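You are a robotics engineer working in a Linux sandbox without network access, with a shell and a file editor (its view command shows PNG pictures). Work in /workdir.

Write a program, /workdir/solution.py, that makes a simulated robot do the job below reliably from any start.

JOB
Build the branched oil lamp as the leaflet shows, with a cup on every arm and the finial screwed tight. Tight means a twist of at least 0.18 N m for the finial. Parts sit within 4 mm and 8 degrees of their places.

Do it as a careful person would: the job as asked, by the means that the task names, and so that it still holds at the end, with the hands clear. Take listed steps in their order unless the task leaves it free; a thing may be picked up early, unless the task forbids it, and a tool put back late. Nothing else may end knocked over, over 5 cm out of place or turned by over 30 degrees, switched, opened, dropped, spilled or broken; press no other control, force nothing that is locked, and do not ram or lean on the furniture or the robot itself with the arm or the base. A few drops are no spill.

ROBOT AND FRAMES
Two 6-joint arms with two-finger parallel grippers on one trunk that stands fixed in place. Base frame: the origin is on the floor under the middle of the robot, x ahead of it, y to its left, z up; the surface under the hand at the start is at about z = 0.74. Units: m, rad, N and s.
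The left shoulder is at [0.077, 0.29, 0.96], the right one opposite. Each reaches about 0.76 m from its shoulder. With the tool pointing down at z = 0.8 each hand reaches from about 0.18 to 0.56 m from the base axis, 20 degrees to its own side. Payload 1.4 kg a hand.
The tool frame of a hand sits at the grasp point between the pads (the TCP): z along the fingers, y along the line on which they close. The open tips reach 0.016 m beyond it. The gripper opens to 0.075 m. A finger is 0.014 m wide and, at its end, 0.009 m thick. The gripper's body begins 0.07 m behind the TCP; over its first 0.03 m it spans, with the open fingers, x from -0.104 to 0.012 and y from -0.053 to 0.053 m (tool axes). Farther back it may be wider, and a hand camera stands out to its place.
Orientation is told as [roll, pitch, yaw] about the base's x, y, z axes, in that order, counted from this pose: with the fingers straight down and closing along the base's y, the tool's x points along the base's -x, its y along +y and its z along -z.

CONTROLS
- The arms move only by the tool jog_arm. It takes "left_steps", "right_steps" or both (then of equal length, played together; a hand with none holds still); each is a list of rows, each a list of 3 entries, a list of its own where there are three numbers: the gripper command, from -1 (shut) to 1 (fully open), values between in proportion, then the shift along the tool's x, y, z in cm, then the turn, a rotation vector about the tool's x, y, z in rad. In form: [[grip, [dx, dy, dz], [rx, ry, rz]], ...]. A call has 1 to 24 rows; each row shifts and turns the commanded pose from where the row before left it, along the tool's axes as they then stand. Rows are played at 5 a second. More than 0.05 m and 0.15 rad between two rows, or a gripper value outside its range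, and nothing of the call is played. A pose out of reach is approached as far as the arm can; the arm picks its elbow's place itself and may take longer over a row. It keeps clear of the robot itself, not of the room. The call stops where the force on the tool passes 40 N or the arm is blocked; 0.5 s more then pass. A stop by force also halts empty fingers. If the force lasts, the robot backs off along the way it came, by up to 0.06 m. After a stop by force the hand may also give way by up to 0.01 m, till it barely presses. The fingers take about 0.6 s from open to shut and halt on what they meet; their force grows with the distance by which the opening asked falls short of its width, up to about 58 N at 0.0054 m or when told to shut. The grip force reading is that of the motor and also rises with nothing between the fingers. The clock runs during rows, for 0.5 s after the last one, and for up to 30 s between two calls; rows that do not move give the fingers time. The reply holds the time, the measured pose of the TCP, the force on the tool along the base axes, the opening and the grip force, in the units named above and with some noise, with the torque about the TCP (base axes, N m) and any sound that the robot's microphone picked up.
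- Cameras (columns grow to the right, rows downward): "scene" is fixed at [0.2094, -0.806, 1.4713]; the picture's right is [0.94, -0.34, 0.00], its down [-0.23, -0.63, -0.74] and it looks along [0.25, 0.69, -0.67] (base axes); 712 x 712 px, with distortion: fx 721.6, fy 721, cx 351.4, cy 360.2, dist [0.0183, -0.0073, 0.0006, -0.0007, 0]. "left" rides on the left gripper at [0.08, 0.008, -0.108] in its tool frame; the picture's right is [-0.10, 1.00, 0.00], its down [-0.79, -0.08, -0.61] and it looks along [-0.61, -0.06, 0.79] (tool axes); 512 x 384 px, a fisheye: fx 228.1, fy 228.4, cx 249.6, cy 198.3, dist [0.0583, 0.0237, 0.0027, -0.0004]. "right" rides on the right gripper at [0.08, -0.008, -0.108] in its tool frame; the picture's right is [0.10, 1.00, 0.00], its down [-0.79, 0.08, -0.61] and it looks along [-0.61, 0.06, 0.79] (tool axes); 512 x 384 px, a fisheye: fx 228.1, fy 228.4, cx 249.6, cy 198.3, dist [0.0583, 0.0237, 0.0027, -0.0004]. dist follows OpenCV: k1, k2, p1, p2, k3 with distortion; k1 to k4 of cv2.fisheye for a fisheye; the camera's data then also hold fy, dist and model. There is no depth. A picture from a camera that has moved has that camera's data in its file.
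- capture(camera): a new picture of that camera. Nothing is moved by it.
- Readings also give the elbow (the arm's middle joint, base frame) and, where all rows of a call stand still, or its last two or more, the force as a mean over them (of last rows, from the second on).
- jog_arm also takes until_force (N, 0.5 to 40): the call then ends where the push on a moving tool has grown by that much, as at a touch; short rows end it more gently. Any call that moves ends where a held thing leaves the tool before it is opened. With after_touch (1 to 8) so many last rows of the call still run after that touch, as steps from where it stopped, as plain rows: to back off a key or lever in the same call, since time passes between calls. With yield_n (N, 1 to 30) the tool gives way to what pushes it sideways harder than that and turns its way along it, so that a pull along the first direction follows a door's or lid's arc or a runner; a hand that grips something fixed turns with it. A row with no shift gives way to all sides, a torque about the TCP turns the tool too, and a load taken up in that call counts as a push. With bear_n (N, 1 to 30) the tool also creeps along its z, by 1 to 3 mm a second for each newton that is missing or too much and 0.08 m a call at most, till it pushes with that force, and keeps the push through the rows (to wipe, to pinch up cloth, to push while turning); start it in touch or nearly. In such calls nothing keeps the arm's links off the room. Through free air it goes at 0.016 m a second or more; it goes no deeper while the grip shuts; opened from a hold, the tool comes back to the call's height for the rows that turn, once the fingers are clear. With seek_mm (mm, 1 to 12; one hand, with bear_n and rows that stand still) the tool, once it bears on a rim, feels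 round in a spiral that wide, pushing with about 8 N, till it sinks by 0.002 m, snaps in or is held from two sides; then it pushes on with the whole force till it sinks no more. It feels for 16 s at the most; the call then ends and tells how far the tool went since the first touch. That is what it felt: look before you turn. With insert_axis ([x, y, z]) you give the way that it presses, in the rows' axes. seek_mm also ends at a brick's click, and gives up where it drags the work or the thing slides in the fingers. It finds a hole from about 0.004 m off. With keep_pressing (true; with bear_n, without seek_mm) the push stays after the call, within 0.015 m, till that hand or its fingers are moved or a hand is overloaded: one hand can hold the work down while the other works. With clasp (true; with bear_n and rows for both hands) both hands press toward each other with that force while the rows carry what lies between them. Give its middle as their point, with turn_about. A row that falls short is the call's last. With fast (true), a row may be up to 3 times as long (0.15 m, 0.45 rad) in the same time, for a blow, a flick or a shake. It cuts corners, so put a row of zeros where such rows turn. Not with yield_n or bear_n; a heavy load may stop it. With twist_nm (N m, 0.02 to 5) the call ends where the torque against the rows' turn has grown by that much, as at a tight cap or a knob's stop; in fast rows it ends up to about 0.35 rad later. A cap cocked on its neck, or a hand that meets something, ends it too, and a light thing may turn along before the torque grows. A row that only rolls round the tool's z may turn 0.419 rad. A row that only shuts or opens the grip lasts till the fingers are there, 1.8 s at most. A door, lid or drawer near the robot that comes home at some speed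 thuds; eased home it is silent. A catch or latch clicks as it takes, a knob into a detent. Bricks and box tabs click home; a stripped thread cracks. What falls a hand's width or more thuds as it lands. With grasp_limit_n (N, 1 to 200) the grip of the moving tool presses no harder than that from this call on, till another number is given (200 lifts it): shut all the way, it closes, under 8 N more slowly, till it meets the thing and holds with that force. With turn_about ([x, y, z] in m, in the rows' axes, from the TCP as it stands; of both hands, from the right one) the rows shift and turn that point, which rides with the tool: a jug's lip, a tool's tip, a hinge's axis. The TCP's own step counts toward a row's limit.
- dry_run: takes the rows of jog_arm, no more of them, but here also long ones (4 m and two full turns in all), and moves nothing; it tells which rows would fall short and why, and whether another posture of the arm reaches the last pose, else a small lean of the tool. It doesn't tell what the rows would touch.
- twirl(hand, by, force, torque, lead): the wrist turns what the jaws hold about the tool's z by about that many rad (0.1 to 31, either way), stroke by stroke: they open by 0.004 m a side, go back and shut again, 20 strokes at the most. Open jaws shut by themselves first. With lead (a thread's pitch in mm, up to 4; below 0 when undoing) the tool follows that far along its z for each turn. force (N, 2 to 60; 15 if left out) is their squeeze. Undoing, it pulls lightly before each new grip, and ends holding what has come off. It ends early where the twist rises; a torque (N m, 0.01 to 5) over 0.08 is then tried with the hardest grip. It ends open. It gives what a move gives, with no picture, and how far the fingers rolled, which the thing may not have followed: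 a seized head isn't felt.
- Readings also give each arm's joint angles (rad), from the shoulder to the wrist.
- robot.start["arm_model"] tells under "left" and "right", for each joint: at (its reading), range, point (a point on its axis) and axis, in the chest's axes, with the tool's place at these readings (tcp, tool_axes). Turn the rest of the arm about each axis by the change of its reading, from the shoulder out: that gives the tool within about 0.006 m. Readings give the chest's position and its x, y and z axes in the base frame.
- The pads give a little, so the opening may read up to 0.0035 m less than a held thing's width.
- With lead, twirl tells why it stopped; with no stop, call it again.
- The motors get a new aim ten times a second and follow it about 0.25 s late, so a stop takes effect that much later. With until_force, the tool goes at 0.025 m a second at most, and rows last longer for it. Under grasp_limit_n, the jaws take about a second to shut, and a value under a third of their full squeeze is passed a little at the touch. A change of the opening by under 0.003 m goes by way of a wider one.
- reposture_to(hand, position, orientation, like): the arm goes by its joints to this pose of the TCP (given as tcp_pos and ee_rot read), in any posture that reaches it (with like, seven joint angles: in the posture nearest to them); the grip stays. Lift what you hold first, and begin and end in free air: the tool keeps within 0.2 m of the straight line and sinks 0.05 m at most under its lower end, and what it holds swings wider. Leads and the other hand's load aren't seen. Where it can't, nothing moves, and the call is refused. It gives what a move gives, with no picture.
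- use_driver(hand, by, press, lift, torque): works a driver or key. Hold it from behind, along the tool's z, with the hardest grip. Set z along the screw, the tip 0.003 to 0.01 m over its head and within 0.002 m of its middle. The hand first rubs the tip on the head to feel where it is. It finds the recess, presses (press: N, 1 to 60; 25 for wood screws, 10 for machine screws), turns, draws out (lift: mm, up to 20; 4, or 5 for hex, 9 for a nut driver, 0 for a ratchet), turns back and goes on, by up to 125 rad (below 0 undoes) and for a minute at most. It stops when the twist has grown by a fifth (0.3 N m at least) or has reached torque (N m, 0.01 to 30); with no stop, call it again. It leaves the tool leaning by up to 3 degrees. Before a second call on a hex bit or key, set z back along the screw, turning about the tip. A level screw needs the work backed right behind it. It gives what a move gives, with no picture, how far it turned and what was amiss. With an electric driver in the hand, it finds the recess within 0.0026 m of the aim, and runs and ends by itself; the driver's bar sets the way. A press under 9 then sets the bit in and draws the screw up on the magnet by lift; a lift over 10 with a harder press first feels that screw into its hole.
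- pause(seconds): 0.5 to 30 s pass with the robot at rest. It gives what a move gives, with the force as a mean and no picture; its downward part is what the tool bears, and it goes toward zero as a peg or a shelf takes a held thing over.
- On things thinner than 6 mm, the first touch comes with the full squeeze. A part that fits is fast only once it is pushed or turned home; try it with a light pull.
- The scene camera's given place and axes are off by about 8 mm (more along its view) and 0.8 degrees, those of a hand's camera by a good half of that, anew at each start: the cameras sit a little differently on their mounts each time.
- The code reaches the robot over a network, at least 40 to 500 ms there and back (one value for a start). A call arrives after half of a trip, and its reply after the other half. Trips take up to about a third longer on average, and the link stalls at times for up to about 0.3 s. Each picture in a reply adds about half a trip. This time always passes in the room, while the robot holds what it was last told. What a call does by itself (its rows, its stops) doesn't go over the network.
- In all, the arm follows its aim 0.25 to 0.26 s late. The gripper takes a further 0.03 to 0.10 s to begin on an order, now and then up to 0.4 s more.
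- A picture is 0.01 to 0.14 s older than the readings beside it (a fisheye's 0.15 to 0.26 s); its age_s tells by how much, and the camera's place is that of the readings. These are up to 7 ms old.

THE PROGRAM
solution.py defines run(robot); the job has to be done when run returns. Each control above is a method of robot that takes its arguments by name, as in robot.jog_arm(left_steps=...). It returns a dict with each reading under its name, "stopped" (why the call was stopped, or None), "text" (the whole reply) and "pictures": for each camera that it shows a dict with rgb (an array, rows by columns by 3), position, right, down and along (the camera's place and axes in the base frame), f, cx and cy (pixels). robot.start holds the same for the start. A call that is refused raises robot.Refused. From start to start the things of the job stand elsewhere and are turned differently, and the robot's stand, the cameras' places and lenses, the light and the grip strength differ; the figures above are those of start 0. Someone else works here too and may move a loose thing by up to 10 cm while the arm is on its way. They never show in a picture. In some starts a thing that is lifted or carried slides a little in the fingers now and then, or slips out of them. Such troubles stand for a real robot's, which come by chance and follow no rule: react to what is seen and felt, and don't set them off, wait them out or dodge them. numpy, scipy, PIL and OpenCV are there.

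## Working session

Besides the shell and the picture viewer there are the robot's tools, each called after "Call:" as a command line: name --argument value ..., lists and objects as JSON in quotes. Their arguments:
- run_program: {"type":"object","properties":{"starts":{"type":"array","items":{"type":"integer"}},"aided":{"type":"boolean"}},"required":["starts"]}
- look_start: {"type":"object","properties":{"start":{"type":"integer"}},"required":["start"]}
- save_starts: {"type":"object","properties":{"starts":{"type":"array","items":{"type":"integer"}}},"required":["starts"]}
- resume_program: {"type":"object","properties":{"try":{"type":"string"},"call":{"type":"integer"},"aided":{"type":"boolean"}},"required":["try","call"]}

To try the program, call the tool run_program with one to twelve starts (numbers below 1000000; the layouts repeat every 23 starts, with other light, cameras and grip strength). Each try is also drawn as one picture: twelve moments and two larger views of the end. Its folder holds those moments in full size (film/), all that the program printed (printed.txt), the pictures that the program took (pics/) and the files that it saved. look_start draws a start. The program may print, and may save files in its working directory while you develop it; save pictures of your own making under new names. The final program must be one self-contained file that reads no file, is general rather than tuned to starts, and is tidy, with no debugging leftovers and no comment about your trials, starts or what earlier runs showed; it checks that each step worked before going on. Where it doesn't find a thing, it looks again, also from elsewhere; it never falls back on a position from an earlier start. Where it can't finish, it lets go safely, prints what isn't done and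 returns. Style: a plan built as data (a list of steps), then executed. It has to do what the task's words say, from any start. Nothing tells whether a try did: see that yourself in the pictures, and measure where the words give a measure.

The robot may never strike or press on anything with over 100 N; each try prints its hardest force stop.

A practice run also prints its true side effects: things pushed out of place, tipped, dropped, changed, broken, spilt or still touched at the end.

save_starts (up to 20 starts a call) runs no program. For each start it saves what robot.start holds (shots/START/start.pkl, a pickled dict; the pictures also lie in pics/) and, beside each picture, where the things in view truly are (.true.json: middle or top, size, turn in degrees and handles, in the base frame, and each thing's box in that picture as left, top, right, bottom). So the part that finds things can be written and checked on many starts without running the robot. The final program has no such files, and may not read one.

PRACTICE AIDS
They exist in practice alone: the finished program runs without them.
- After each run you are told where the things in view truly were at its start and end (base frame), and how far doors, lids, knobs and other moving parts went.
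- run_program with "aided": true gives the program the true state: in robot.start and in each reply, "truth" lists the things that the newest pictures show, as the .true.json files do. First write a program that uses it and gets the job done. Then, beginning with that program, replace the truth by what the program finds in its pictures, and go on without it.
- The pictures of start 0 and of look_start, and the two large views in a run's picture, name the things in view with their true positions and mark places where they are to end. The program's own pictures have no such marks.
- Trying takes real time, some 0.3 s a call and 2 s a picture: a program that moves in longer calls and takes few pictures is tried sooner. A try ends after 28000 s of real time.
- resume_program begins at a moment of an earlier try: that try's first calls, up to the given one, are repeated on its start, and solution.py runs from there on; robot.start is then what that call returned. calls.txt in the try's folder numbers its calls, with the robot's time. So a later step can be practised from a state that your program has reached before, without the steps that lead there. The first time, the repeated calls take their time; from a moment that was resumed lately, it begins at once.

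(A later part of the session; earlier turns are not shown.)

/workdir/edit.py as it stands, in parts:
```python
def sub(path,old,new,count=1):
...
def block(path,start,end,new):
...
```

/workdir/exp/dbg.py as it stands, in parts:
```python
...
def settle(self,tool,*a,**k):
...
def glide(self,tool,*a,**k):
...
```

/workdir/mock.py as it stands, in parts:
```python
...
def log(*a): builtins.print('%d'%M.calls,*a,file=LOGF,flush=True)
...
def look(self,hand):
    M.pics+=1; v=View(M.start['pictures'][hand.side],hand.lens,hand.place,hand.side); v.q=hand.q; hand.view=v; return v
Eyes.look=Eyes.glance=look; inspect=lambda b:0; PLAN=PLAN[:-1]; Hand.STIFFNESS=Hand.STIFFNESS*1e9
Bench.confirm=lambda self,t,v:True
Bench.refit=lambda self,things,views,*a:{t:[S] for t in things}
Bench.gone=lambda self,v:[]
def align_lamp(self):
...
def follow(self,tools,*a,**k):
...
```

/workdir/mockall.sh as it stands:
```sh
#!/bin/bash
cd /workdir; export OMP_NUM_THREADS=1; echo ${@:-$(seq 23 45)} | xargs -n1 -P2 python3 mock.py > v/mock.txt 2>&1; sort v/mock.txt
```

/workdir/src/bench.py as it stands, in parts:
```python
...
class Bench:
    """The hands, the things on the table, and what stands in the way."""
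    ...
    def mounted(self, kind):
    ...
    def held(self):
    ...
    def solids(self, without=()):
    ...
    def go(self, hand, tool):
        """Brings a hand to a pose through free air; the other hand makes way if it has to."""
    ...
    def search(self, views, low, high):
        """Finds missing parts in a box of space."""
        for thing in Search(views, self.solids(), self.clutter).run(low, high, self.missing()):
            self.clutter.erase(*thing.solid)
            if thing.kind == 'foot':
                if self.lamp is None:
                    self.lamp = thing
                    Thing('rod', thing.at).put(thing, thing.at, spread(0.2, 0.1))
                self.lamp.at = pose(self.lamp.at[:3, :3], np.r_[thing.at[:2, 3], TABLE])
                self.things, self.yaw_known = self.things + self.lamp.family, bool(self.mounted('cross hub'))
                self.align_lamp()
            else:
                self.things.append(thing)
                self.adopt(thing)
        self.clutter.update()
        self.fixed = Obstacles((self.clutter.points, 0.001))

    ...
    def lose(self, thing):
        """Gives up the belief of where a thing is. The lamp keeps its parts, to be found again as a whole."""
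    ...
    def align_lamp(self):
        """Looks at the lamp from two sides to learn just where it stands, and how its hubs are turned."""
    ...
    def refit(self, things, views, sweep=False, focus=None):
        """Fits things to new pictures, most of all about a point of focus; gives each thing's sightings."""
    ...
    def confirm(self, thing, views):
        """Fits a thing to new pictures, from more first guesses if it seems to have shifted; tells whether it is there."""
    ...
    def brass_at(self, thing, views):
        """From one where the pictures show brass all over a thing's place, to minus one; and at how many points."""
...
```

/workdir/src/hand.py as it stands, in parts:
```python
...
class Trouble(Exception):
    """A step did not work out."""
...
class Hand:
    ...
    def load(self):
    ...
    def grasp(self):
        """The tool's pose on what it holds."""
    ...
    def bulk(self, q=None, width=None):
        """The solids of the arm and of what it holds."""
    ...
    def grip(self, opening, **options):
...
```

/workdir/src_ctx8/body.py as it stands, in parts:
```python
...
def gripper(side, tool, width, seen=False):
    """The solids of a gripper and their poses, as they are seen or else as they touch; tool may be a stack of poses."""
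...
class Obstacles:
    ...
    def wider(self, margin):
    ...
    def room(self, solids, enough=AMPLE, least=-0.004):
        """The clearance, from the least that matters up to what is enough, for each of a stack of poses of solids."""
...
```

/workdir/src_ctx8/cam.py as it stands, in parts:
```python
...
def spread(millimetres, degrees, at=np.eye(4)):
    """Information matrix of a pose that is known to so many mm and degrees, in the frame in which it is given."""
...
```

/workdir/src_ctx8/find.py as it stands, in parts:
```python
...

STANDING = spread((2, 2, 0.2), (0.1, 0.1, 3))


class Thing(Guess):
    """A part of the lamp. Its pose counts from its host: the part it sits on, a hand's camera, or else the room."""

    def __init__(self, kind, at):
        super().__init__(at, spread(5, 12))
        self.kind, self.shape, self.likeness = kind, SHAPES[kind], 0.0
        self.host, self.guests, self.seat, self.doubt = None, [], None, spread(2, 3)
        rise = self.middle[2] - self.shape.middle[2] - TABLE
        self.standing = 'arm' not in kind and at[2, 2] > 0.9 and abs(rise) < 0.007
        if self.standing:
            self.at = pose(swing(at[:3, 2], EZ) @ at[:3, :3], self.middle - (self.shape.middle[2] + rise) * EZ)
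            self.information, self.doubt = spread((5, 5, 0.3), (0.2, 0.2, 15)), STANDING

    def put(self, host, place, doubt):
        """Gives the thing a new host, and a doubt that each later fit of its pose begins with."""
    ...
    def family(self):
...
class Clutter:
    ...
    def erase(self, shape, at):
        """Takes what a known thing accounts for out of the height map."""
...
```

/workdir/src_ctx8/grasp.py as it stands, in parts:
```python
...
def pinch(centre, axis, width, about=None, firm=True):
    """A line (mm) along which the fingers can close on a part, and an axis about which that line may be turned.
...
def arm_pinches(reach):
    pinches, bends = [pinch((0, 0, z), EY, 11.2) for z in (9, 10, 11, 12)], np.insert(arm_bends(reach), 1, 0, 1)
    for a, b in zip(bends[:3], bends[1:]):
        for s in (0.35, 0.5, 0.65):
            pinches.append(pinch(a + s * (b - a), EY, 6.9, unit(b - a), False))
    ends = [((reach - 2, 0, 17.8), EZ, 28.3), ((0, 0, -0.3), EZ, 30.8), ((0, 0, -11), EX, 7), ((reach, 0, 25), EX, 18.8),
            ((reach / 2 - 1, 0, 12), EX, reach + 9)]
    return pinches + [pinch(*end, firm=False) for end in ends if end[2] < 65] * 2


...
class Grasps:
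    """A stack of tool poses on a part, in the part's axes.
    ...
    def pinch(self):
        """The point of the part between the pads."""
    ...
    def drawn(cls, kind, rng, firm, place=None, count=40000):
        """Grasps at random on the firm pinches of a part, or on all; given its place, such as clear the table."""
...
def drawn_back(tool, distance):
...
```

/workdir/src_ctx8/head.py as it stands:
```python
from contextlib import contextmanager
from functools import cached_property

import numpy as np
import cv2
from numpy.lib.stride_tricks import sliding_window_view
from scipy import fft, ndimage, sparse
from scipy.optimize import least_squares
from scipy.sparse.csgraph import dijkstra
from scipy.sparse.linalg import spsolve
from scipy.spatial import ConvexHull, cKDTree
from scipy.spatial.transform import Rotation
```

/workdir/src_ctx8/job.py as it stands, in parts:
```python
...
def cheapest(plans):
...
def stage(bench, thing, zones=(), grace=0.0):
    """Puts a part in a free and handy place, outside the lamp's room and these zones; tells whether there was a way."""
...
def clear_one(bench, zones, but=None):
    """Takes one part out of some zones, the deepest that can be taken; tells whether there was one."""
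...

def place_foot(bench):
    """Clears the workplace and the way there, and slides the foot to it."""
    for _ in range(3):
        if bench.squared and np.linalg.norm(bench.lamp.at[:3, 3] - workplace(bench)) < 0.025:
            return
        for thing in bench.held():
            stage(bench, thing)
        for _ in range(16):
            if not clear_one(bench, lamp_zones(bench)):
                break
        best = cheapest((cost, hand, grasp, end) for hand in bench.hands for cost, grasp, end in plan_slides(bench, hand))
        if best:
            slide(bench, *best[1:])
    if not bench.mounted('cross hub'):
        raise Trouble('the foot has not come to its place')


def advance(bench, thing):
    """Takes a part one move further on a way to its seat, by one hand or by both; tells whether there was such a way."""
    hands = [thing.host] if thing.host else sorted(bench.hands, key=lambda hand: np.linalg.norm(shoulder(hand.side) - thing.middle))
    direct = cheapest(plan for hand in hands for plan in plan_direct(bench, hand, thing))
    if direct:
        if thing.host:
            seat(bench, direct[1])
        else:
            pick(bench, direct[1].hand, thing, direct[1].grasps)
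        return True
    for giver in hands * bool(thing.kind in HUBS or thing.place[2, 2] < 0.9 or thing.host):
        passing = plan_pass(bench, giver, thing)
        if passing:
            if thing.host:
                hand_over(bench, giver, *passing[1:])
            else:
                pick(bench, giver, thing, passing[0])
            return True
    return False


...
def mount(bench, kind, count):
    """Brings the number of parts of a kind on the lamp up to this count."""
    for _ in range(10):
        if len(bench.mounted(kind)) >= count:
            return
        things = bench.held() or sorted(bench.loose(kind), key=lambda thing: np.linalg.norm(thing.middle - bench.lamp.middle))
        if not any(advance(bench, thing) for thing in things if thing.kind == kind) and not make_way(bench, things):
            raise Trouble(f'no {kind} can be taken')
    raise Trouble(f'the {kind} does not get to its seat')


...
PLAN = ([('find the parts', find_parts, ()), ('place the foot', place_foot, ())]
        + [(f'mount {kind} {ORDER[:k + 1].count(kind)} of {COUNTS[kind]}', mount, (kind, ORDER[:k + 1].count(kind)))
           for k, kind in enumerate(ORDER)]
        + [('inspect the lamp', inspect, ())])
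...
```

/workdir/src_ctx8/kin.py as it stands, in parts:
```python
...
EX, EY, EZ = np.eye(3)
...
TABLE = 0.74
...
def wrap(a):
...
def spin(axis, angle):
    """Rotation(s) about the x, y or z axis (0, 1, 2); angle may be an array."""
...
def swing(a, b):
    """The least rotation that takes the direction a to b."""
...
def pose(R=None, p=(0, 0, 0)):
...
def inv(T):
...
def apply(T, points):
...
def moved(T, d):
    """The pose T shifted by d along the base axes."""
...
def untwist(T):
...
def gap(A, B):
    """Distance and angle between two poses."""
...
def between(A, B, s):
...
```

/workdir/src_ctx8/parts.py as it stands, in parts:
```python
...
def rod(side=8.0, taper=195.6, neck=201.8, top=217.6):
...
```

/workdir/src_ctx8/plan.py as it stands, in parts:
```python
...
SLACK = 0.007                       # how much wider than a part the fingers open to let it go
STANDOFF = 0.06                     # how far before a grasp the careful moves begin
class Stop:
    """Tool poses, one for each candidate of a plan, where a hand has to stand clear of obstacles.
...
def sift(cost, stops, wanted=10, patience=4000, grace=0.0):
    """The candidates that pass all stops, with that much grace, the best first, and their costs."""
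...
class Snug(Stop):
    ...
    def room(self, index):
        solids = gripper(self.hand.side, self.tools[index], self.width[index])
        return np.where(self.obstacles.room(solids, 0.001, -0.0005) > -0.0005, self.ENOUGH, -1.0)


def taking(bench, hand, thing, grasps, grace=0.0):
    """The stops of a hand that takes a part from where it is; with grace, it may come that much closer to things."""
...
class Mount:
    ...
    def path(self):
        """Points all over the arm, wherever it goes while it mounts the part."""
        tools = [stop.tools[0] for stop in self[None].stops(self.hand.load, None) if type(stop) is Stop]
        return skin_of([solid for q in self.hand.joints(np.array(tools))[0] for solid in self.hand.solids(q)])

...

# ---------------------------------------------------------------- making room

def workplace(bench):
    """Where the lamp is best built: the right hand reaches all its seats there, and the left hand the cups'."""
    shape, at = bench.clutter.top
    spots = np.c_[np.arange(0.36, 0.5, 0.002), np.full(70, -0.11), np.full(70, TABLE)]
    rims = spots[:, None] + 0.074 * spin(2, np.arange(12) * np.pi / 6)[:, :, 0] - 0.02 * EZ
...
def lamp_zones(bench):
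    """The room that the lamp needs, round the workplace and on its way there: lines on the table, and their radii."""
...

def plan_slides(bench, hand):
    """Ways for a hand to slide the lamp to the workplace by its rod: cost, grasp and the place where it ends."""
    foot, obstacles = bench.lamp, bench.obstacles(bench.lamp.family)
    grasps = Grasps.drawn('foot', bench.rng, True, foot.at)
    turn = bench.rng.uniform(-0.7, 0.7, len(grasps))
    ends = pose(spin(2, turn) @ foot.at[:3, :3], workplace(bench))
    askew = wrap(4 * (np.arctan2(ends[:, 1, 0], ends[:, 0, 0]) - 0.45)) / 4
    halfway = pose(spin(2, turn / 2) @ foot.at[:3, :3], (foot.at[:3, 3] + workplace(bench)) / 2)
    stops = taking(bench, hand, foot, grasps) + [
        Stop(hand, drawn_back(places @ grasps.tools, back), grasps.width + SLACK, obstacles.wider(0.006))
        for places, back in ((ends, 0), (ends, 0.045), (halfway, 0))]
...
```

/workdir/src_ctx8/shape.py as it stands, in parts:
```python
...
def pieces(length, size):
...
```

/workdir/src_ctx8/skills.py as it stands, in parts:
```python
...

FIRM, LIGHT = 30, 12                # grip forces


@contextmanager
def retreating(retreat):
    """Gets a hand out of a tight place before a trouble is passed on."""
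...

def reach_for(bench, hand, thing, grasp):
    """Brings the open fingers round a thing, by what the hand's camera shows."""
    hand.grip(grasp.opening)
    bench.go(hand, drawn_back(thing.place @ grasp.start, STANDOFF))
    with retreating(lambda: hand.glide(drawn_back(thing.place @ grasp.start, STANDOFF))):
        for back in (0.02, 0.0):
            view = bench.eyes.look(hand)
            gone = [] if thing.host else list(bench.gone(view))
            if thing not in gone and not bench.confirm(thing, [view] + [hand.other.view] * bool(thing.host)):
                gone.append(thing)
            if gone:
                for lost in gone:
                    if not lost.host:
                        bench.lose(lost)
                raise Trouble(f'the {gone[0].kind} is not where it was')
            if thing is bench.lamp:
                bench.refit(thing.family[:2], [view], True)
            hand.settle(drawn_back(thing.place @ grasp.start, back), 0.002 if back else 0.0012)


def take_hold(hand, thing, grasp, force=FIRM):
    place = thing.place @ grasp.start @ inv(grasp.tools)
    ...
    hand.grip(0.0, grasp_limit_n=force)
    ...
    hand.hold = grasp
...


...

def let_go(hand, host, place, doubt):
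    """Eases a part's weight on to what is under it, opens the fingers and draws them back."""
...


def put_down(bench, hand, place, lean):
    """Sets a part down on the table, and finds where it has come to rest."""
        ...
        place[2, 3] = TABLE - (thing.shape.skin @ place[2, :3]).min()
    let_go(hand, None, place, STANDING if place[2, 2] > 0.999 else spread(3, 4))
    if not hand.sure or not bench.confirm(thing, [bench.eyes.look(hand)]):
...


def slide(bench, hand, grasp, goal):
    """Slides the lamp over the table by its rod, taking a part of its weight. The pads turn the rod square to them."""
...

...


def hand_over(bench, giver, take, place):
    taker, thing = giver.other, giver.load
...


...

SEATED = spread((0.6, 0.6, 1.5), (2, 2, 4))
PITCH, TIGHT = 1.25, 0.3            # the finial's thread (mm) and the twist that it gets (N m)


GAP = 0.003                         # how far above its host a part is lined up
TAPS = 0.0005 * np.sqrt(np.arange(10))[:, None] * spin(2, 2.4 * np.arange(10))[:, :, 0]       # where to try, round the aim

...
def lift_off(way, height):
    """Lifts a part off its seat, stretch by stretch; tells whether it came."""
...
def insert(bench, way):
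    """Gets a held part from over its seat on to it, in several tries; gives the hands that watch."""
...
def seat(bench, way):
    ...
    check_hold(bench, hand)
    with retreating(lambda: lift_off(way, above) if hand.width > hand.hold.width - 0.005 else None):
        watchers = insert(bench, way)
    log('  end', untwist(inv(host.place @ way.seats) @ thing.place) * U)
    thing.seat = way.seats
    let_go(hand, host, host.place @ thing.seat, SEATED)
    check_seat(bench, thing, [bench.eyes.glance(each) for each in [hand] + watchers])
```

```bash
cd /workdir; sed -n 1,100p src/cam.py; cat src/fit.py
```

```text
# ---------------------------------------------------------------- cameras

class Lens:
    """Projection between camera coordinates and pixels, for both lens models."""

    def __init__(self, picture):
        self.f = np.array([picture['f'], picture.get('fy', picture['f'])], float)
        self.c = np.array([picture['cx'], picture['cy']], float)
        self.k = np.array(picture.get('dist', np.zeros(5)), float)
        self.fisheye = picture.get('model') == 'fisheye'
        self.height, self.width = picture['rgb'].shape[:2]
        self._grid = None

    def project(self, X):
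        x, y, z = X[..., 0], X[..., 1], X[..., 2]
        k = self.k
        if self.fisheye:
            r = np.sqrt(x * x + y * y) + 1e-12
            t = np.minimum(np.arctan2(r, z), 1.6)
            t2 = t * t
            s = t * (1 + t2 * (k[0] + t2 * (k[1] + t2 * (k[2] + t2 * k[3])))) / r
            u, v = x * s, y * s
        else:
            z = np.maximum(z, 1e-3)
            x, y = np.clip(x / z, -1.5, 1.5), np.clip(y / z, -1.5, 1.5)
            r2 = x * x + y * y
            s = 1 + r2 * (k[0] + r2 * (k[1] + r2 * k[4]))
            u = x * s + 2 * k[2] * x * y + k[3] * (r2 + 2 * x * x)
            v = y * s + 2 * k[3] * x * y + k[2] * (r2 + 2 * y * y)
        return np.stack([u * self.f[0] + self.c[0], v * self.f[1] + self.c[1]], -1)

    def rays(self, uv):
        d = (np.asarray(uv, float) - self.c) / self.f
        k = self.k
        if self.fisheye:
            r = np.linalg.norm(d, axis=-1) + 1e-12
            t = r.copy()
            for _ in range(8):
                t2 = t * t
                t -= (t * (1 + t2 * (k[0] + t2 * (k[1] + t2 * (k[2] + t2 * k[3])))) - r) / (
                    1 + t2 * (3 * k[0] + t2 * (5 * k[1] + t2 * (7 * k[2] + t2 * 9 * k[3]))))
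            return np.concatenate([d * (np.sin(t) / r)[..., None], np.cos(t)[..., None]], -1)
        X = np.concatenate([d, np.ones(d.shape[:-1] + (1,))], -1)
        for _ in range(5):
            X[..., :2] += d - (self.project(X) - self.c) / self.f
        return unit(X)

    @property
    def grid(self):
        """The ray of every pixel."""
        if self._grid is None:
            self._grid = self.rays(np.stack(np.meshgrid(np.arange(self.width), np.arange(self.height)), -1))
        return self._grid


def stated_pose(picture):
    u, _, vt = np.linalg.svd(np.c_[picture['right'], picture['down'], picture['along']])
    return pose(u @ vt, picture['position'])


def pixel_rates(lens, X):
    """How the pixels of camera-frame points X move as the points do: (N, 2, 3)."""
    base = lens.project(X)
    return base, np.stack([(lens.project(X + 1e-6 * e) - base) * 1e6 for e in np.eye(3)], -1)


def point_rates(X):
    """How points X move under a small twist of their frame: (N, 3, 6)."""
    J = np.zeros((len(X), 3, 6))
    J[:, :, :3] = np.eye(3)
    J[:, :, 3:] = np.cross(np.eye(3)[None], X[:, None, :]).transpose(0, 2, 1)
    return J


def spread(millimetres, degrees, at=np.eye(4)):
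    """Information matrix of a pose that is known to so many mm and degrees, in the frame in which it is given."""
    sigma = np.r_[np.broadcast_to(millimetres, 3) * 1e-3, np.radians(np.broadcast_to(degrees, 3))]
    root = np.kron(np.eye(2), at[:3, :3])
    root[:3, 3:] = np.cross(at[:3, 3], at[:3, :3].T).T
    return root.T @ (root / sigma[:, None] ** 2)


def loosened(information, millimetres, degrees):
    return np.linalg.inv(np.linalg.inv(information) + np.linalg.inv(spread(millimetres, degrees)))


class Guess:
    """An uncertain pose."""

    def __init__(self, at, information):
        self.at, self.information = at, information


class View:
    """A picture with its camera's pose and what its colours show."""

    def __init__(self, picture, lens, camera, side):
        self.lens, self.at, self.side = lens, camera, side


# ---------------------------------------------------------------- fitting shapes to pictures

WIDE = (8, 5, 3, 2)                 # how far (pixels) edges are sought, round by round, from a poor first guess
SWEPT = (12, 5, 3, 2)               # the same, if the first round sweeps the whole shape over the picture


class Sighting:
    """A shape in a picture. Its pose in the camera is a chain of uncertain poses, some of them inverted.

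    Given a focus, a point of the shape, the edges near it count most."""

    def __init__(self, view, shape, chain, blockers=(), brass=True, focus=None):
        self.view, self.shape, self.chain, self.blockers, self.brass = view, shape, chain, blockers, brass
        self.focus, self.support, self.count = focus, 0.0, 0

    def links(self):
        return [inv(link.at) if inverted else link.at for link, inverted in self.chain]

    def relative(self):
        T = np.eye(4)
        for link in self.links():
            T = T @ link
        return T

    def choose(self, most=400):
        """Picks the edge samples that the camera should see: outlines and sharp creases."""
        T, edges, lens = self.relative(), self.shape.edges, self.view.lens
        eye = inv(T)[:3, 3]
        facing = np.einsum('nki,ni->nk', edges[:, 2:], unit(eye - edges[:, 0]))
        rim = facing[:, 0] * facing[:, 1] < 0
        index = np.nonzero(rim | (self.shape.sharp & (facing.min(1) > 0.2)))[0]
        index = index[sample(self.view.clear, lens.project(apply(T, edges[index, 0]))) > 0.9]
        index = index[np.linspace(0, len(index) - 1, min(len(index), most)).astype(int)]
        outward = unit(edges[index, 2] + edges[index, 3])
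        keep = ~self.shape.hides(edges[index, 0] + 0.0004 * outward, eye)
        index, outward = index[keep], outward[keep]
        for shape, at in self.blockers:
            if not len(index):
                break
            back = inv(at) @ self.view.at
            keep = ~shape.hides(apply(back @ T, edges[index, 0] + 0.001 * outward), back[:3, 3], 0.0007)
            index, outward = index[keep], outward[keep]
        self.index, self.outward, self.rim = index, outward, rim[index]

    def search(self, reach, sweep=False):
        """Looks across each chosen edge, this many pixels each way, for the edge in the picture; or for all at once."""
        T, edges, lens = self.relative(), self.shape.edges[self.index], self.view.lens
        at, rates = pixel_rates(lens, apply(T, edges[:, 0]))
        along, out = (np.einsum('nij,nj->ni', rates, d @ T[:3, :3].T) for d in (edges[:, 1], self.outward))
        across = unit(along[:, ::-1] * (1, -1) + 1e-9)
        across *= np.where((across * out).sum(1) < 0, -1, 1)[:, None]
        self.across, self.share = across, np.minimum(np.linalg.norm(along, axis=1) * 0.002 / 3, 1)
        if self.focus is not None:
            self.share /= 1 + (np.linalg.norm(edges[:, 0] - self.focus, axis=1) / 0.04) ** 2
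        outline = self.rim & self.brass
        if sweep:
            at, reach = at + self.sweep(at, reach, outline), 4
        offsets = np.arange(-np.ceil(reach) - 2, np.ceil(reach) + 2.1, 0.5)
        line = (at[:, None] + offsets[:, None] * across[:, None]).reshape(-1, 2)
        shade = sample(self.view.shades, line).reshape(len(at), len(offsets), 4)
        offset, self.strength, self.bare = locate_edges(shade, offsets, reach, outline)
        self.found = at + offset[:, None] * across

    def sweep(self, at, reach, outline):
        """The shift (pixels) that lays all the edges at once best on those of the picture."""
        shifts = np.mgrid[-reach:reach + 1, -reach:reach + 1].reshape(2, -1).T
        inner, outer = (sample(self.view.shades, (at + side * self.across + shifts[:, None]).reshape(-1, 2)) for side in (-1, 1))
        rise = (inner - outer).reshape(len(shifts), len(at), 4)
        score = np.minimum(np.linalg.norm(rise[..., :3], axis=-1) / 0.15, 1) + outline * rise[..., 3]
        return shifts[np.argmax(score @ self.share / (self.share.sum() + 3) - 0.15 * (shifts ** 2).sum(1) / reach ** 2)]

    def misses(self):
        """How far (pixels) the model's edges lie from the found ones, and the rates of that for each link."""
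        links, X = self.links(), self.shape.edges[self.index, 0]
        inner = []
        for link in links[::-1]:
            inner.append(X)
            X = apply(link, X)
        at, rates = pixel_rates(self.view.lens, X)
        row, J = np.einsum('ni,nij->nj', self.across, rates), []
        for (_, inverted), link, local in zip(self.chain, links, inner[::-1]):
            if inverted:
                J.append(-np.c_[row, np.cross(apply(link, local), row)])
            row = row @ link[:3, :3]
            if not inverted:
                J.append(np.c_[row, np.cross(local, row)])
        return ((at - self.found) * self.across).sum(1), J


def locate_edges(shade, offsets, reach, outline):
    """The likeliest edge on each line of samples: its offset, its strength, and whether brass ends there."""
    rise = shade[:, 2:] - shade[:, :-2]
    offsets, n = offsets[1:-1], np.arange(len(shade))
    brass = shade[..., 3]
    bare = outline & (brass[:, len(offsets) // 2:].min(1) < 0.3) & (brass[:, :len(offsets) // 2 + 2].max(1) > 0.6)
    fading = np.sqrt(2 * np.maximum(-rise[..., 3], 0) * np.maximum(rise[..., 2] - rise[..., 1], 0))
    score = np.where(bare[:, None], fading, np.linalg.norm(rise[..., :3], axis=-1))
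    peak = (score[:, 1:-1] >= score[:, :-2]) & (score[:, 1:-1] > score[:, 2:]) & (np.abs(offsets[1:-1]) <= reach)
    rank = np.sqrt(score[:, 1:-1]) * peak * np.exp(-(offsets[1:-1] / reach) ** 2)
    k = rank.argmax(1) + 1
    low, top, high = score[n, k - 1], score[n, k], score[n, k + 1]
    fraction = np.clip((low - high) / (2 * (low + high) - 4 * top - 1e-9), -0.5, 0.5)
    return offsets[k] + 0.5 * fraction, top * peak[n, k - 1], bare


def fit(sightings, reaches=(5, 3, 2), sweep=False):
    """Moves all uncertain poses of the sightings till the edges agree; updates what is known of them."""
    unknowns = list({id(link): link for s in sightings for link, _ in s.chain}.values())
    place = {id(link): slice(6 * k, 6 * k + 6) for k, link in enumerate(unknowns)}
    priors = [link.at for link in unknowns]
    for reach in reaches:
        for s in sightings:
            s.choose()
        sightings = [s for s in sightings if len(s.index)]
        for s in sightings:
            s.search(reach, sweep and reach == reaches[0])
        for scale in (reach / 2, reach / 3, reach / 4):
            H, pull = np.zeros((6 * len(unknowns),) * 2), np.zeros(6 * len(unknowns))
            for link, prior in zip(unknowns, priors):
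                k = place[id(link)]
                H[k, k], pull[k] = link.information, link.information @ untwist(inv(prior) @ link.at)
            for s in sightings:
                miss, rates = s.misses()
                J = np.zeros((len(miss), len(pull)))
                for (link, _), rate in zip(s.chain, rates):
                    J[:, place[id(link)]] += rate
                trust = np.clip(s.strength / np.where(s.bare, 0.12, 0.08), 0, 1) ** 2
                weight = s.share * trust / (1 + (miss / scale) ** 2) ** 2 / np.where(s.bare, 0.7, 0.8) ** 2
                H += J.T @ (J * weight[:, None])
                pull += J.T @ (miss * weight)
                s.count, s.support = len(miss), (trust * (np.abs(miss) < 0.9)).sum() / max(len(miss), 1)
            step = -np.linalg.solve(H, pull)
            for link in unknowns:
                link.at = link.at @ twist(step[place[id(link)]])
    doubt = np.linalg.inv(H)
    for link in unknowns:
        link.information = np.linalg.inv(doubt[place[id(link)], place[id(link)]])


def borne_out(sightings):
    """The share of a fitted thing's edges that the pictures show; a half where too little of it can be seen."""
    return (sum(s.support * s.count for s in sightings) + 6) / (sum(s.count for s in sightings) + 12)
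```

```bash
cd /workdir; sed -n 1,75p src/kin.py; sed -n 110,260p src/find.py
```

```text
# ---------------------------------------------------------------- poses

EX, EY, EZ = np.eye(3)
DOWN = np.diag([-1.0, 1.0, -1.0])        # tool axes with the fingers straight down
TABLE = 0.74


def unit(v):
    v = np.asarray(v, float)
    return v / np.linalg.norm(v, axis=-1, keepdims=True)


def wrap(a):
    return (a + np.pi) % (2 * np.pi) - np.pi


def rot(v):
    """Rotation matrix of a rotation vector."""
    return cv2.Rodrigues(np.asarray(v, float).reshape(3, 1))[0]


def rotvec(R):
    return Rotation.from_matrix(R).as_rotvec()


def spin(axis, angle):
    """Rotation(s) about the x, y or z axis (0, 1, 2); angle may be an array."""
    angle = np.asarray(angle, float)
    c, s = np.cos(angle), np.sin(angle)
    R = np.zeros(angle.shape + (3, 3))
    i, j = (axis + 1) % 3, (axis + 2) % 3
    R[..., axis, axis] = 1
    R[..., i, i] = R[..., j, j] = c
    R[..., j, i], R[..., i, j] = s, -s
    return R


def swing(a, b):
    """The least rotation that takes the direction a to b."""
    axis = np.cross(a, b)
    if np.linalg.norm(axis) < 1e-6:
        axis = np.cross(a, np.eye(3)[np.abs(a).argmin()])
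    return rot(unit(axis) * np.arccos(np.clip(unit(a) @ unit(b), -1, 1)))


def pose(R=None, p=(0, 0, 0)):
    R = np.eye(3) if R is None else np.asarray(R, float)
    p = np.asarray(p, float)
    T = np.zeros(np.broadcast_shapes(R.shape[:-2], p.shape[:-1]) + (4, 4))
    T[..., :3, :3], T[..., :3, 3], T[..., 3, 3] = R, p, 1
    return T


def shift(x=0.0, y=0.0, z=0.0):
    return pose(p=(x, y, z))


def inv(T):
    Rt = np.swapaxes(T[..., :3, :3], -1, -2)
    return pose(Rt, -(Rt @ T[..., :3, 3:])[..., 0])


def apply(T, points):
    return np.asarray(points, float) @ np.swapaxes(T[..., :3, :3], -1, -2) + (
        T[:3, 3] if T.ndim == 2 else T[..., None, :3, 3])


def moved(T, d):
    """The pose T shifted by d along the base axes."""
    T = T.copy()
    T[..., :3, 3] += d
    return T



class Search:
    """Finds parts where the views agree on brass that no known thing accounts for."""
    CELL, LIKELY = 0.0025, 0.43

    def __init__(self, views, known, clutter):
        self.views, self.clutter, self.solids = views, clutter, clutter.rack + [clutter.top]
        self.rng = np.random.default_rng(len(views))
        self.taken = {view: np.zeros(view.hidden.shape, np.uint8) for view in views}
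        for solid in known:
            self.account(*solid)

    def account(self, shape, at):
        self.solids.append((shape, at))
        for view in self.views:
            window, covered = silhouette(view, shape, at)
            if covered.size:
                self.taken[view][window] |= widened(covered, 2)

    def agreement(self, points, slack):
        """From zero to one: how well the views agree on new brass at the points, give or take some pixels."""
        against, support, shades = np.zeros(len(points)), np.zeros(len(points)), []
        possible = self.clutter.possible(points)
        for shape, at in self.clutter.rack + [self.clutter.top]:
            depth = shape.depth(apply(inv(at), points))
            shades.append((shape, inv(at), (depth < 0.04) & (points[:, 2] < TABLE + shape.skin[:, 2].max())))
            possible &= depth > -0.004
        alive = np.nonzero(possible)[0]
        for view in self.views:
            uv = view.pixels(points[alive])
            seen = sample(widened(view.evidence, slack) if slack else view.evidence, uv)
            weight = np.minimum(0.15 / ((points[alive] - view.at[:3, 3]) ** 2).sum(1), 1) ** 1.5
            for shape, back, shaded in shades:
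                close = np.nonzero(shaded[alive])[0]
                weight[close[shape.hides(apply(back, points[alive[close]]), apply(back, view.at[:3, 3]))]] = 0
            against[alive] += weight * np.maximum(-seen, 0)
            support[alive] += np.sqrt(weight) * np.maximum(seen, 0) * (1 - sample(self.taken[view], uv))
            alive = alive[against[alive] < 3.5]
        return np.exp(-against * 5 / (support + 2.5)) * np.clip(support - 0.9, 0, 1)

    def lumps(self, grid):
        """The lumps of new brass on a coarse grid: the corner and the finer cells' agreement of each."""
        layers = np.array_split(grid, 1 + grid.size // 200000, 2)
        coarse = np.dstack([self.agreement(layer.reshape(-1, 3), 2).reshape(layer.shape[:3]) for layer in layers])
        labels = ndimage.label(coarse > 0.4, np.ones((3, 3, 3)))[0]
        for k, box in enumerate(ndimage.find_objects(labels)):
            if (labels[box] == k + 1).sum() > 12:
                mine = ndimage.binary_dilation(np.pad(labels[box] == k + 1, 2), np.ones((3, 3, 3)))
                mine, corner = np.kron(mine, np.ones((2, 2, 2), bool)), grid[box][0, 0, 0] - 4.5 * self.CELL
                cells = np.zeros(mine.shape, np.float32)
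                cells[mine] = self.agreement(corner + np.argwhere(mine) * self.CELL, 0)
                if (cells > 0.5).sum() > 60:
                    yield corner, cells

    def match(self, kind, posture, corner, cells):
        """How well a part in some posture fits a lump at best, and in which pose."""
        shape, rng, full = SHAPES[kind], self.rng, np.argwhere(cells > 0.5) * self.CELL + corner
        inner, outer = shape.probes
        probes = (np.vstack([inner, outer]) - shape.middle).astype(np.float32) / self.CELL
        weights = np.r_[np.full(len(inner), 1 / len(inner)), np.full(len(outer), -0.6 / len(outer))].astype(np.float32)

        def worth(R, p):
            at = (R.reshape(-1, 3).astype(np.float32) @ probes.T).reshape(len(R), 3, -1)
            at += ((p - corner) / self.CELL + 0.5)[..., None]
            return cells.ravel()[np.ravel_multi_index(at.astype(int).transpose(1, 0, 2), cells.shape, mode='clip')] @ weights

        standing = posture == 'usual' and 'arm' not in kind
        downs = [-EZ] if standing or posture in ('racked', 'leaning') else shape.rests[:2 if posture == 'usual' else None]
        n = 300 if standing else int(30000 * shape.radius * min(len(downs) + 1, 5))
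        rests, rest = np.array([swing(down, -EZ) for down in downs]), rng.integers(0, len(downs), n)
        lying = np.arange(n) < {'leaning': 0, 'tumbled': n // 2}.get(posture, n)
        lean = Rotation.from_rotvec(rng.normal(0, 0.25, (n, 3)) * ~lying[:, None]).as_matrix()
        R = lean @ spin(2, rng.uniform(0, 2 * np.pi, n)) @ rests[rest]
        p = full[rng.integers(0, len(full), n)] - (R @ probes[rng.integers(0, len(inner), n), :, None])[..., 0] * self.CELL
        p[lying, 2] = TABLE - (rests[:, 2] @ (shape.skin - shape.middle).T).min(1)[rest[lying]]
        p[:, 2] += (posture == 'racked') * (Clutter.RACK_HEIGHT - 0.0157)
        for size, kept in ((0.004, 40), (0.003, 25), (0.002, 12), (0.0015, 6), (0.001, 3)):
            best = np.argsort(-worth(R, p))[:kept // 3 if standing else kept]
            R, p, n = np.repeat(R[best], 20, 0), np.repeat(p[best], 20, 0), 20 * len(best)
            change = rng.normal(0, size, (n, 6)) * (np.arange(n) % 20 > 0)[:, None]
            change[::1 if standing else 2, 2:5] = 0
            R, p = Rotation.from_rotvec(change[:, 3:] / shape.radius).as_matrix() @ R, p + change[:, :3]
        scores = worth(R, p)
        at = pose(R[scores.argmax()], p[scores.argmax()]) @ shift(*-shape.middle)
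        covered = cKDTree(apply(at, shape.skin)[:, :2]).query(full[::1 + len(full) // 300, :2])[0] < 0.005
        return scores.max() + 0.5 * covered.mean(), at

    def fitted(self, kind, at):
        thing = Thing(kind, at)
        sightings = sightings_of(thing, showing(self.views, thing), self.solids)
        fit(sightings, (12,) + WIDE if kind in ('foot', 'dish') else WIDE[1:])
        thing.likeness = likeness(sightings, self.taken) - (0 if thing.standing or 'arm' in kind else 0.12)
        return thing

    def offers(self, corner, cells, kinds):
        """The things that a lump may be, fitted to the pictures."""
        full, things = corner + np.argwhere(cells > 0.5) * self.CELL, []
        kinds = [kind for kind in kinds if SHAPES[kind].radius < 0.9 * np.linalg.norm(np.ptp(full, axis=0))]
        racked = any((shape.depth(apply(inv(at), full - 0.01 * EZ)) < 0).sum() > 40 for shape, at in self.clutter.rack)
        for posture in ('racked', 'usual', 'leaning', 'tumbled')[not racked:]:
            if max((thing.likeness for thing in things), default=0) > 0.64:
                break
            matches = [(*self.match(kind, posture, corner, cells), kind) for kind in kinds
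                       if posture == 'usual' or kind != 'foot' and (posture != 'racked' or 'arm' in kind)]
            matches.sort(key=lambda match: -match[0])
            for score, at, kind in matches[:3]:
                if score > max(0.45, matches[0][0] - 0.22):
                    things.append(self.fitted(kind, at))
                    if 0.15 < things[-1].likeness < 0.6:
                        things.append(self.fitted(kind, things[-1].at))
        return things

    def run(self, low, high, wanted):
        """Finds up to the wanted numbers of each kind in a box of space, the likeliest things first."""
        wanted, found, offers = dict(wanted), [], []
        grids = [lattice(low, high, 2 * self.CELL)]
        while grids and any(wanted.values()):
            kinds = [kind for kind in wanted if wanted[kind]]
            for corner, cells in [lump for grid in grids for lump in self.lumps(grid)]:
                room = np.maximum(corner, low), np.minimum(corner + np.array(cells.shape) * self.CELL, high)
                offers += [(room, thing) for thing in self.offers(corner, cells, kinds)]
            grids, settled = [], set()
            for room, thing in sorted(offers, key=lambda offer: -offer[1].likeness):
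                clash = any((other.shape.depth(apply(inv(other.at) @ thing.at, thing.shape.probes[0])) < 0).mean() > 0.08
                            for other in found if np.linalg.norm(other.middle - thing.middle) < 0.15)
                if id(room) not in settled and wanted[thing.kind] and thing.likeness > self.LIKELY and not clash:
                    settled.add(id(room))
                    wanted[thing.kind] -= 1
                    found.append(thing)
                    self.account(*thing.solid)
                    grids.append(lattice(*room, 2 * self.CELL))
            self.log = getattr(self, 'log', []) + offers
            offers = []
        return found


# ---------------------------------------------------------------- what else is on the table

class Clutter:
    """The table's outline, the rack, and a height map of all that is not bare table."""
    CELL, CORNER, RACK_HEIGHT = 0.003, np.array([0.08, -0.96, TABLE]), 0.022

    def __init__(self, views):
        self.grid = lattice(self.CORNER, (1.04, 0.96, TABLE + 0.001), self.CELL)[:, :, 0]
        tables = [cv2.erode(view.table().astype(np.uint8), np.ones((3, 3), np.uint8)) for view in views]

        def share(images, points, reach=0.8):
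            near = [view.sample(view.clear, points) * (np.linalg.norm(points - view.at[:3, 3], axis=-1) < reach) for view in views]
            return sum(view.sample(image, points) * w for view, image, w in zip(views, images, near)) / (sum(near) + 1e-6)
```

```bash
cd /workdir; cat > /tmp/e1.py <<'EOF'
exec(open('edit.py').read())
sub('src/head.py','from contextlib import contextmanager','from contextlib import contextmanager, suppress')
# doubts on the table
sub('src/find.py','''STANDING = spread((2, 2, 0.2), (0.1, 0.1, 3))


class Thing''','''class Thing''')
sub('src/find.py','''            self.information, self.doubt = spread((5, 5, 0.3), (0.2, 0.2, 15)), STANDING
''','''            self.information = spread((5, 5, 0.3), (0.2, 0.2, 15))
''')
sub('src/find.py','''    @property
    def place(self):
        return self.host.place''','''    def lay(self, place):
        """Puts the thing on the table, where later fits may shift and turn it, but hardly lift or tilt it."""
        if 'arm' not in self.kind and place[2, 2] > 0.999:
            self.put(None, place, spread((2, 2, 0.2), (0.1, 0.1, 3)))
        else:
            self.put(None, place, spread((3, 3, 0.4), (1.5, 1.5, 6), moved(place, -apply(place, self.shape.middle))))

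    @property
    def place(self):
        return self.host.place''')
sub('src/find.py',"            self.log = getattr(self, 'log', []) + offers\n","")
sub('src/bench.py','''            self.clutter.erase(*thing.solid)
''','''            self.clutter.erase(*thing.solid)
            thing.lay(thing.at)
''')
sub('src/bench.py','''                self.lamp.at = pose(self.lamp.at[:3, :3], np.r_[thing.at[:2, 3], TABLE])
''','''                self.lamp.lay(pose(self.lamp.at[:3, :3], np.r_[thing.at[:2, 3], TABLE]))
''')
# grasp
sub('src/grasp.py',"""    ends = [((reach - 2, 0, 17.8), EZ, 28.3), ((0, 0, -0.3), EZ, 30.8), ((0, 0, -11), EX, 7), ((reach, 0, 25), EX, 18.8),
            ((reach / 2 - 1, 0, 12), EX, reach + 9)]
""","""    ends = [((0, 0, -0.3), EZ, 30.8), ((0, 0, -11), EX, 7), ((reach, 0, 25), EX, 18.8), ((reach / 2 - 1, 0, 12), EX, reach + 9)]
""")
# plan
sub('src/plan.py','''        solids = gripper(self.hand.side, self.tools[index], self.width[index])
        return np.where(self.obstacles.room(solids, 0.001, -0.0005) > -0.0005, self.ENOUGH, -1.0)
''','''        room = self.obstacles.room(gripper(self.hand.side, self.tools[index], self.width[index]), 0.001, -0.003) + 0.0005
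        return np.where(room > 0, self.ENOUGH, self.LEAST + room)
''')
sub('src/plan.py','''"""Points all over the arm, wherever it goes while it mounts the part."""''','''"""Points all over the arm and the part, wherever they go while it is mounted."""''')
sub('src/plan.py','for solid in self.hand.solids(q)])','for solid in self.hand.bulk(q)])')
block('src/plan.py','def plan_slides(',None,'''def askew(place):
    """How far the lamp is turned from standing with its arms crosswise to the robot, as the hands reach them best."""
    return np.abs(wrap(4 * np.arctan2(place[..., 1, 0], place[..., 0, 0]) - np.pi)) / 4


def plan_slides(bench, hand):
    """Ways for a hand to slide the lamp to the workplace by its rod: cost, grasp and the place where it ends."""
    foot, obstacles = bench.lamp, bench.obstacles(bench.lamp.family)
    grasps = Grasps.drawn('foot', bench.rng, True, foot.at)
    turn = bench.rng.uniform(-0.8, 0.8, len(grasps))
    ends = pose(spin(2, turn) @ foot.at[:3, :3], workplace(bench))
    halfway = pose(spin(2, turn / 2) @ foot.at[:3, :3], (foot.at[:3, 3] + workplace(bench)) / 2)
    stops = taking(bench, hand, foot, grasps) + [
        Stop(hand, drawn_back(places @ grasps.tools, back), grasps.width + SLACK, obstacles.wider(0.006))
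        for places, back in ((ends, 0), (ends, 0.045), (halfway, 0), (moved(ends, SWAY), 0), (moved(ends, -SWAY), 0))]
    cost = grasps.cost + 25 * grasps.pinch[:, 2] + 0.3 * np.abs(turn) + 10 * askew(ends) ** 2
    return [(c, grasps[k], ends[k]) for k, c in zip(*sift(cost, stops, 5))]
''')
sub('src/plan.py','''# ---------------------------------------------------------------- making room

''','''# ---------------------------------------------------------------- making room

SWAY = 0.02 * EY                    # how far the lamp slides to and fro while it is turned


''')
# skills
block('src/skills.py','def reach_for(','def take_hold(','''def reach_for(bench, hand, thing, grasp):
    """Brings the open fingers round a thing, by what the hand's camera shows."""
    hand.grip(grasp.opening)
    bench.go(hand, drawn_back(thing.place @ grasp.start, STANDOFF))
    with retreating(lambda: hand.glide(drawn_back(thing.place @ grasp.start, STANDOFF))):
        for back in (0.02, 0.0):
            views = [bench.eyes.look(hand)] + [hand.other.view] * bool(thing.host)
            gone = [] if thing.host else bench.gone(views[0])
            if thing not in gone and not bench.confirm(thing, views) and bench.brass_at(thing, views)[0] < 0.45:
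                gone.append(thing)
            for lost in gone * (not thing.host):
                bench.lose(lost)
            if gone:
                raise Trouble(f'the {gone[0].kind} is not where it was')
            if thing is bench.lamp:
                bench.refit(thing.family[:2], views, True)
            hand.settle(drawn_back(thing.place @ grasp.start, back), 0.002 if back else 0.0012)


''')
block('src/skills.py','def let_go(','def put_down(','''def let_go(hand, place, host=None):
    """Eases a part's weight on to the table or its host, opens the fingers and draws them back."""
    hand.contact = hand.weight * EZ
    with suppress(Slip):
        hand.glide(hand.tool)
        hand.grip(hand.hold.width + SLACK)
    hand.contact, hand.bias, hand.opening = np.zeros(3), np.zeros(6), hand.hold.width + SLACK
    if host:
        hand.load.put(host, place, SEATED)
    else:
        hand.load.lay(place)
    hand.glide(drawn_back(hand.tool, 0.045))


''')
sub('src/skills.py',"let_go(hand, None, place, STANDING if place[2, 2] > 0.999 else spread(3, 4))","let_go(hand, place)")
block('src/skills.py','def slide(','def hand_over(','''def drag(hand, start, end):
    """Slides the held lamp from one place on the table to another, with most of its weight in the hand."""
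    way = (end - start)[:3, 3]
    hand.contact = (hand.weight - LIFT) * (EZ - 0.5 * way / max(np.linalg.norm(way), 0.01))
    hand.follow([between(start, end, s) @ hand.grasp for s in np.linspace(0, 1, 3 + pieces(np.linalg.norm(way), 0.01))])
    log('  slid', untwist(inv(end @ hand.grasp) @ hand.tool) * U, hand.force, hand.width)


def feel_yaw(hand, place, grasp):
    """Turns the place of the lamp as its square rod is turned, by the rod's widths from three bearings."""
    bearings, widths, yaws = [], [], np.radians(np.arange(-45, 45, 0.5))
    for turn in (-0.25, 0.25, 0.0):
        hand.grip(0.02)
        hand.glide(place @ pose(spin(2, turn)) @ grasp, shake=True)
        hand.grip(0.0, grasp_limit_n=LIGHT)
        x, y = (inv(place) @ hand.tool)[:2, 1]
        bearings, widths = bearings + [np.arctan2(y, x)], widths + [hand.width]
    off = yaws[:, None] - bearings
    misses = widths - 0.008 * (np.abs(np.cos(off)) + np.abs(np.sin(off)))
    best = (misses.var(1) + 0.3 * misses.mean(1) ** 2).argmin()
    log('  felt', np.array(bearings), np.array(widths) * 1e3, np.degrees(yaws[best]), misses[best] * 1e3)
    return place @ pose(spin(2, yaws[best]))


def slide(bench, hand, grasp, goal):
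    """Slides the lamp over the table by its rod. It turns only while it slides, so a long turn takes some swaying."""
    def standing():
        place = foot.place
        return pose(swing(place[:3, 2], EZ) @ place[:3, :3], np.r_[apply(place, grasp.pinch)[:2], TABLE])

    foot = bench.lamp
    reach_for(bench, hand, foot, grasp)
    take_hold(hand, foot, grasp, 200)
    start = standing()
    distance, turn = gap(start, goal)
    sways = [(-1) ** k * SWAY for k in range(int(np.ceil((turn / 5 - distance) / 0.04)))]
    corners = np.array([start[:3, 3]] + [goal[:3, 3] + sway for sway in sways + [0]])
    along = np.r_[0, np.cumsum(np.linalg.norm(np.diff(corners, axis=0), axis=1) + 0.001)]
    for corner, share in zip(corners[1:], along[1:] / along[-1]):
        drag(hand, standing(), pose(between(start, goal, share)[:3, :3], corner))
    for _ in range(2):
        if gap(standing(), goal)[0] > 0.01:
            drag(hand, standing(), goal)
    place, hand.contact = standing(), hand.weight * EZ
    hand.glide(hand.tool)
    let_go(hand, feel_yaw(hand, place, inv(place) @ hand.tool) if hand.width > 0.0083 else place)
    bench.yaw_known = True
    bench.align_lamp()


''')
sub('src/skills.py','''FIRM, LIGHT = 30, 12                # grip forces
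''','''FIRM, LIGHT = 30, 12                # grip forces
LIFT = 13                           # how much of the lamp's weight a hand takes, within its payload
SEATED = spread((0.6, 0.6, 1.5), (2, 2, 4))
''')
sub('src/skills.py','''SEATED = spread((0.6, 0.6, 1.5), (2, 2, 4))
PITCH, TIGHT = 1.25, 0.3            # the finial's thread (mm) and the twist that it gets (N m)


GAP''','''PITCH, TIGHT = 1.25, 0.3            # the finial's thread (mm) and the twist that it gets (N m)
GAP''')
sub('src/skills.py',"TAPS = 0.0005 * np.sqrt(np.arange(10))[:, None] * spin(2, 2.4 * np.arange(10))[:, :, 0]","TAPS = 0.0007 * np.sqrt(np.arange(18))[:, None] * spin(2, 2.4 * np.arange(18))[:, :, 0]")
sub('src/skills.py','''    with retreating(lambda: lift_off(way, above) if hand.width > hand.hold.width - 0.005 else None):
        watchers = insert(bench, way)
''','''    watchers = []
    with retreating(lambda: lift_off(way, above)), suppress(Slip):
        watchers = insert(bench, way)
''')
sub('src/skills.py',"let_go(hand, host, host.place @ thing.seat, SEATED)","let_go(hand, host.place @ thing.seat, host)")
# job
block('src/job.py','def place_foot(','def advance(','''def place_foot(bench):
    """Clears the workplace and the way there, and slides the foot to it. Once parts are on it, less will do."""
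    for attempt in range(5):
        distance, turn = (0.05, 0.4) if bench.mounted('dish') or attempt > 2 else (0.02, 0.25)
        if bench.yaw_known and np.linalg.norm(bench.lamp.at[:3, 3] - workplace(bench)) < distance and askew(bench.lamp.at) < turn:
            return
        for thing in bench.held():
            stage(bench, thing)
        for _ in range(16):
            if not clear_one(bench, lamp_zones(bench)):
                break
        best = cheapest((cost, hand, grasp, end) for hand in bench.hands for cost, grasp, end in plan_slides(bench, hand))
        if best:
            slide(bench, *best[1:])
    if not bench.mounted('cross hub'):
        raise Trouble('the foot has not come to its place')


''')
sub('src/job.py','''    for _ in range(10):
        if len(bench.mounted(kind))''','''    for _ in range(14):
        if len(bench.mounted(kind))''')
EOF
python3 /tmp/e1.py; grep -n "STANDING\|squared\|\.trim" src/*.py exp/dbg.py exp/e10.py mock.py; cat src/body.py | sed -n 30,76p
```

```text
    return ([(shape, tool) for shape in PALM] + [(shape, camera) for shape in CAMERA]
            + [(shape, tool @ pose(p=np.multiply.outer(sign * width / 2, EY)))
               for sign in (-1, 1) for shape in (FINGERS[sign][:2] if seen else FINGERS[sign][2:])])


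def skin_of(solids):
    return np.vstack([apply(at, shape.skin) for shape, at in solids] + [np.zeros((0, 3))])


class Obstacles:
    """What an arm has to keep clear of: the table, and clouds of points that each ask for an extra margin."""
    AMPLE = 0.03

    def __init__(self, *clouds, table=True):
        self.clouds = [(cKDTree(points), extra) for points, extra in clouds if len(points)]
        self.table = table

    def __add__(self, other):
        both = Obstacles(table=self.table or other.table)
        both.clouds = self.clouds + other.clouds
        return both

    def wider(self, margin):
        wider = Obstacles(table=self.table)
        wider.clouds = [(tree, extra + margin) for tree, extra in self.clouds]
        return wider

    def room(self, solids, enough=AMPLE, least=-0.004):
        """The clearance, from the least that matters up to what is enough, for each of a stack of poses of solids."""
        room = np.full(len(solids[0][1]), enough)
        for shape, poses in sorted(solids, key=lambda solid: -solid[0].berth):
            middles = poses[:, :3, :3] @ shape.middle + poses[:, :3, 3]
            if self.table and middles[:, 2].min() - shape.radius < TABLE + enough + 2 * shape.berth:
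                room = np.minimum(room, (poses[:, 2, :3] @ shape.skin.T).min(1) + poses[:, 2, 3] - TABLE
                                  + 0.0015 - 2 * shape.berth)
            for tree, extra in self.clouds:
                extra += shape.berth
                reach = shape.radius + enough + extra
                for k in np.nonzero((tree.query(middles, distance_upper_bound=reach)[0] < reach) & (room > least))[0]:
                    if len(shape.solids) == 1:
                        near = tree.data[tree.query_ball_point(middles[k], reach)]
                        free = shape.depth((near - poses[k, :3, 3]) @ poses[k, :3, :3]).min()
                    else:
                        skin = apply(poses[k], shape.skin[::2])
                        free = tree.query(skin, distance_upper_bound=enough + extra + 0.002)[0].min() - 0.002
                    room[k] = min(room[k], free - extra)
        return room
```

```bash
cd /workdir; cat > /tmp/e2.py <<'EOF'
exec(open('edit.py').read())
sub('src/find.py',"spread((2, 2, 0.2), (0.1, 0.1, 3)))","spread((2, 2, 0.2), (0.1, 0.1, 3 if 'hub' in self.kind else 0.7)))")
sub('mock.py',"Bench.gone=lambda self,v:[]","Bench.gone=lambda self,v:[]; Bench.brass_at=lambda *a:(1,100)")
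sub('mock.py',"inspect=lambda b:0; PLAN=PLAN[:-1]; ","")
EOF
python3 /tmp/e2.py; cat dev.py | head -20; ./mockall.sh 26 27 30 39
```

```text
import sys,pickle,json,time,os
sys.path.insert(0,'/workdir')
for f in os.environ.get('MODS','head kin cam table shape fit body hand parts find eyes grasp bench plan skills job').split():
    exec(compile(open(f'/workdir/src/{f}.py').read(),f'/workdir/src/{f}.py','exec'))
from mont import mont
np.set_printoptions(precision=4,suppress=True,linewidth=170)
U=np.array([1000]*3+[57.3]*3)
exec(open('/workdir/lg.py').read())
26 all calls 513 rows 5851 pics 279 cpu 50 {'slide': 1, 'pick': 21, 'hand_over': 5, 'tight': 2, 'put_down': 2}
27 all calls 574 rows 6555 pics 305 cpu 103 {'pick': 25, 'tight': 2, 'put_down': 6, 'slide': 1, 'hand_over': 6}
30 all calls 584 rows 6535 pics 305 cpu 78 {'slide': 1, 'pick': 25, 'hand_over': 6, 'tight': 6, 'put_down': 6}
39 FAIL [mount long arm 4 of 4] calls 264 rows 2967 pics 120 cpu 35 {'pick': 11, 'put_down': 5, 'tight': 3, 'slide': 1, 'hand_over': 3}
```

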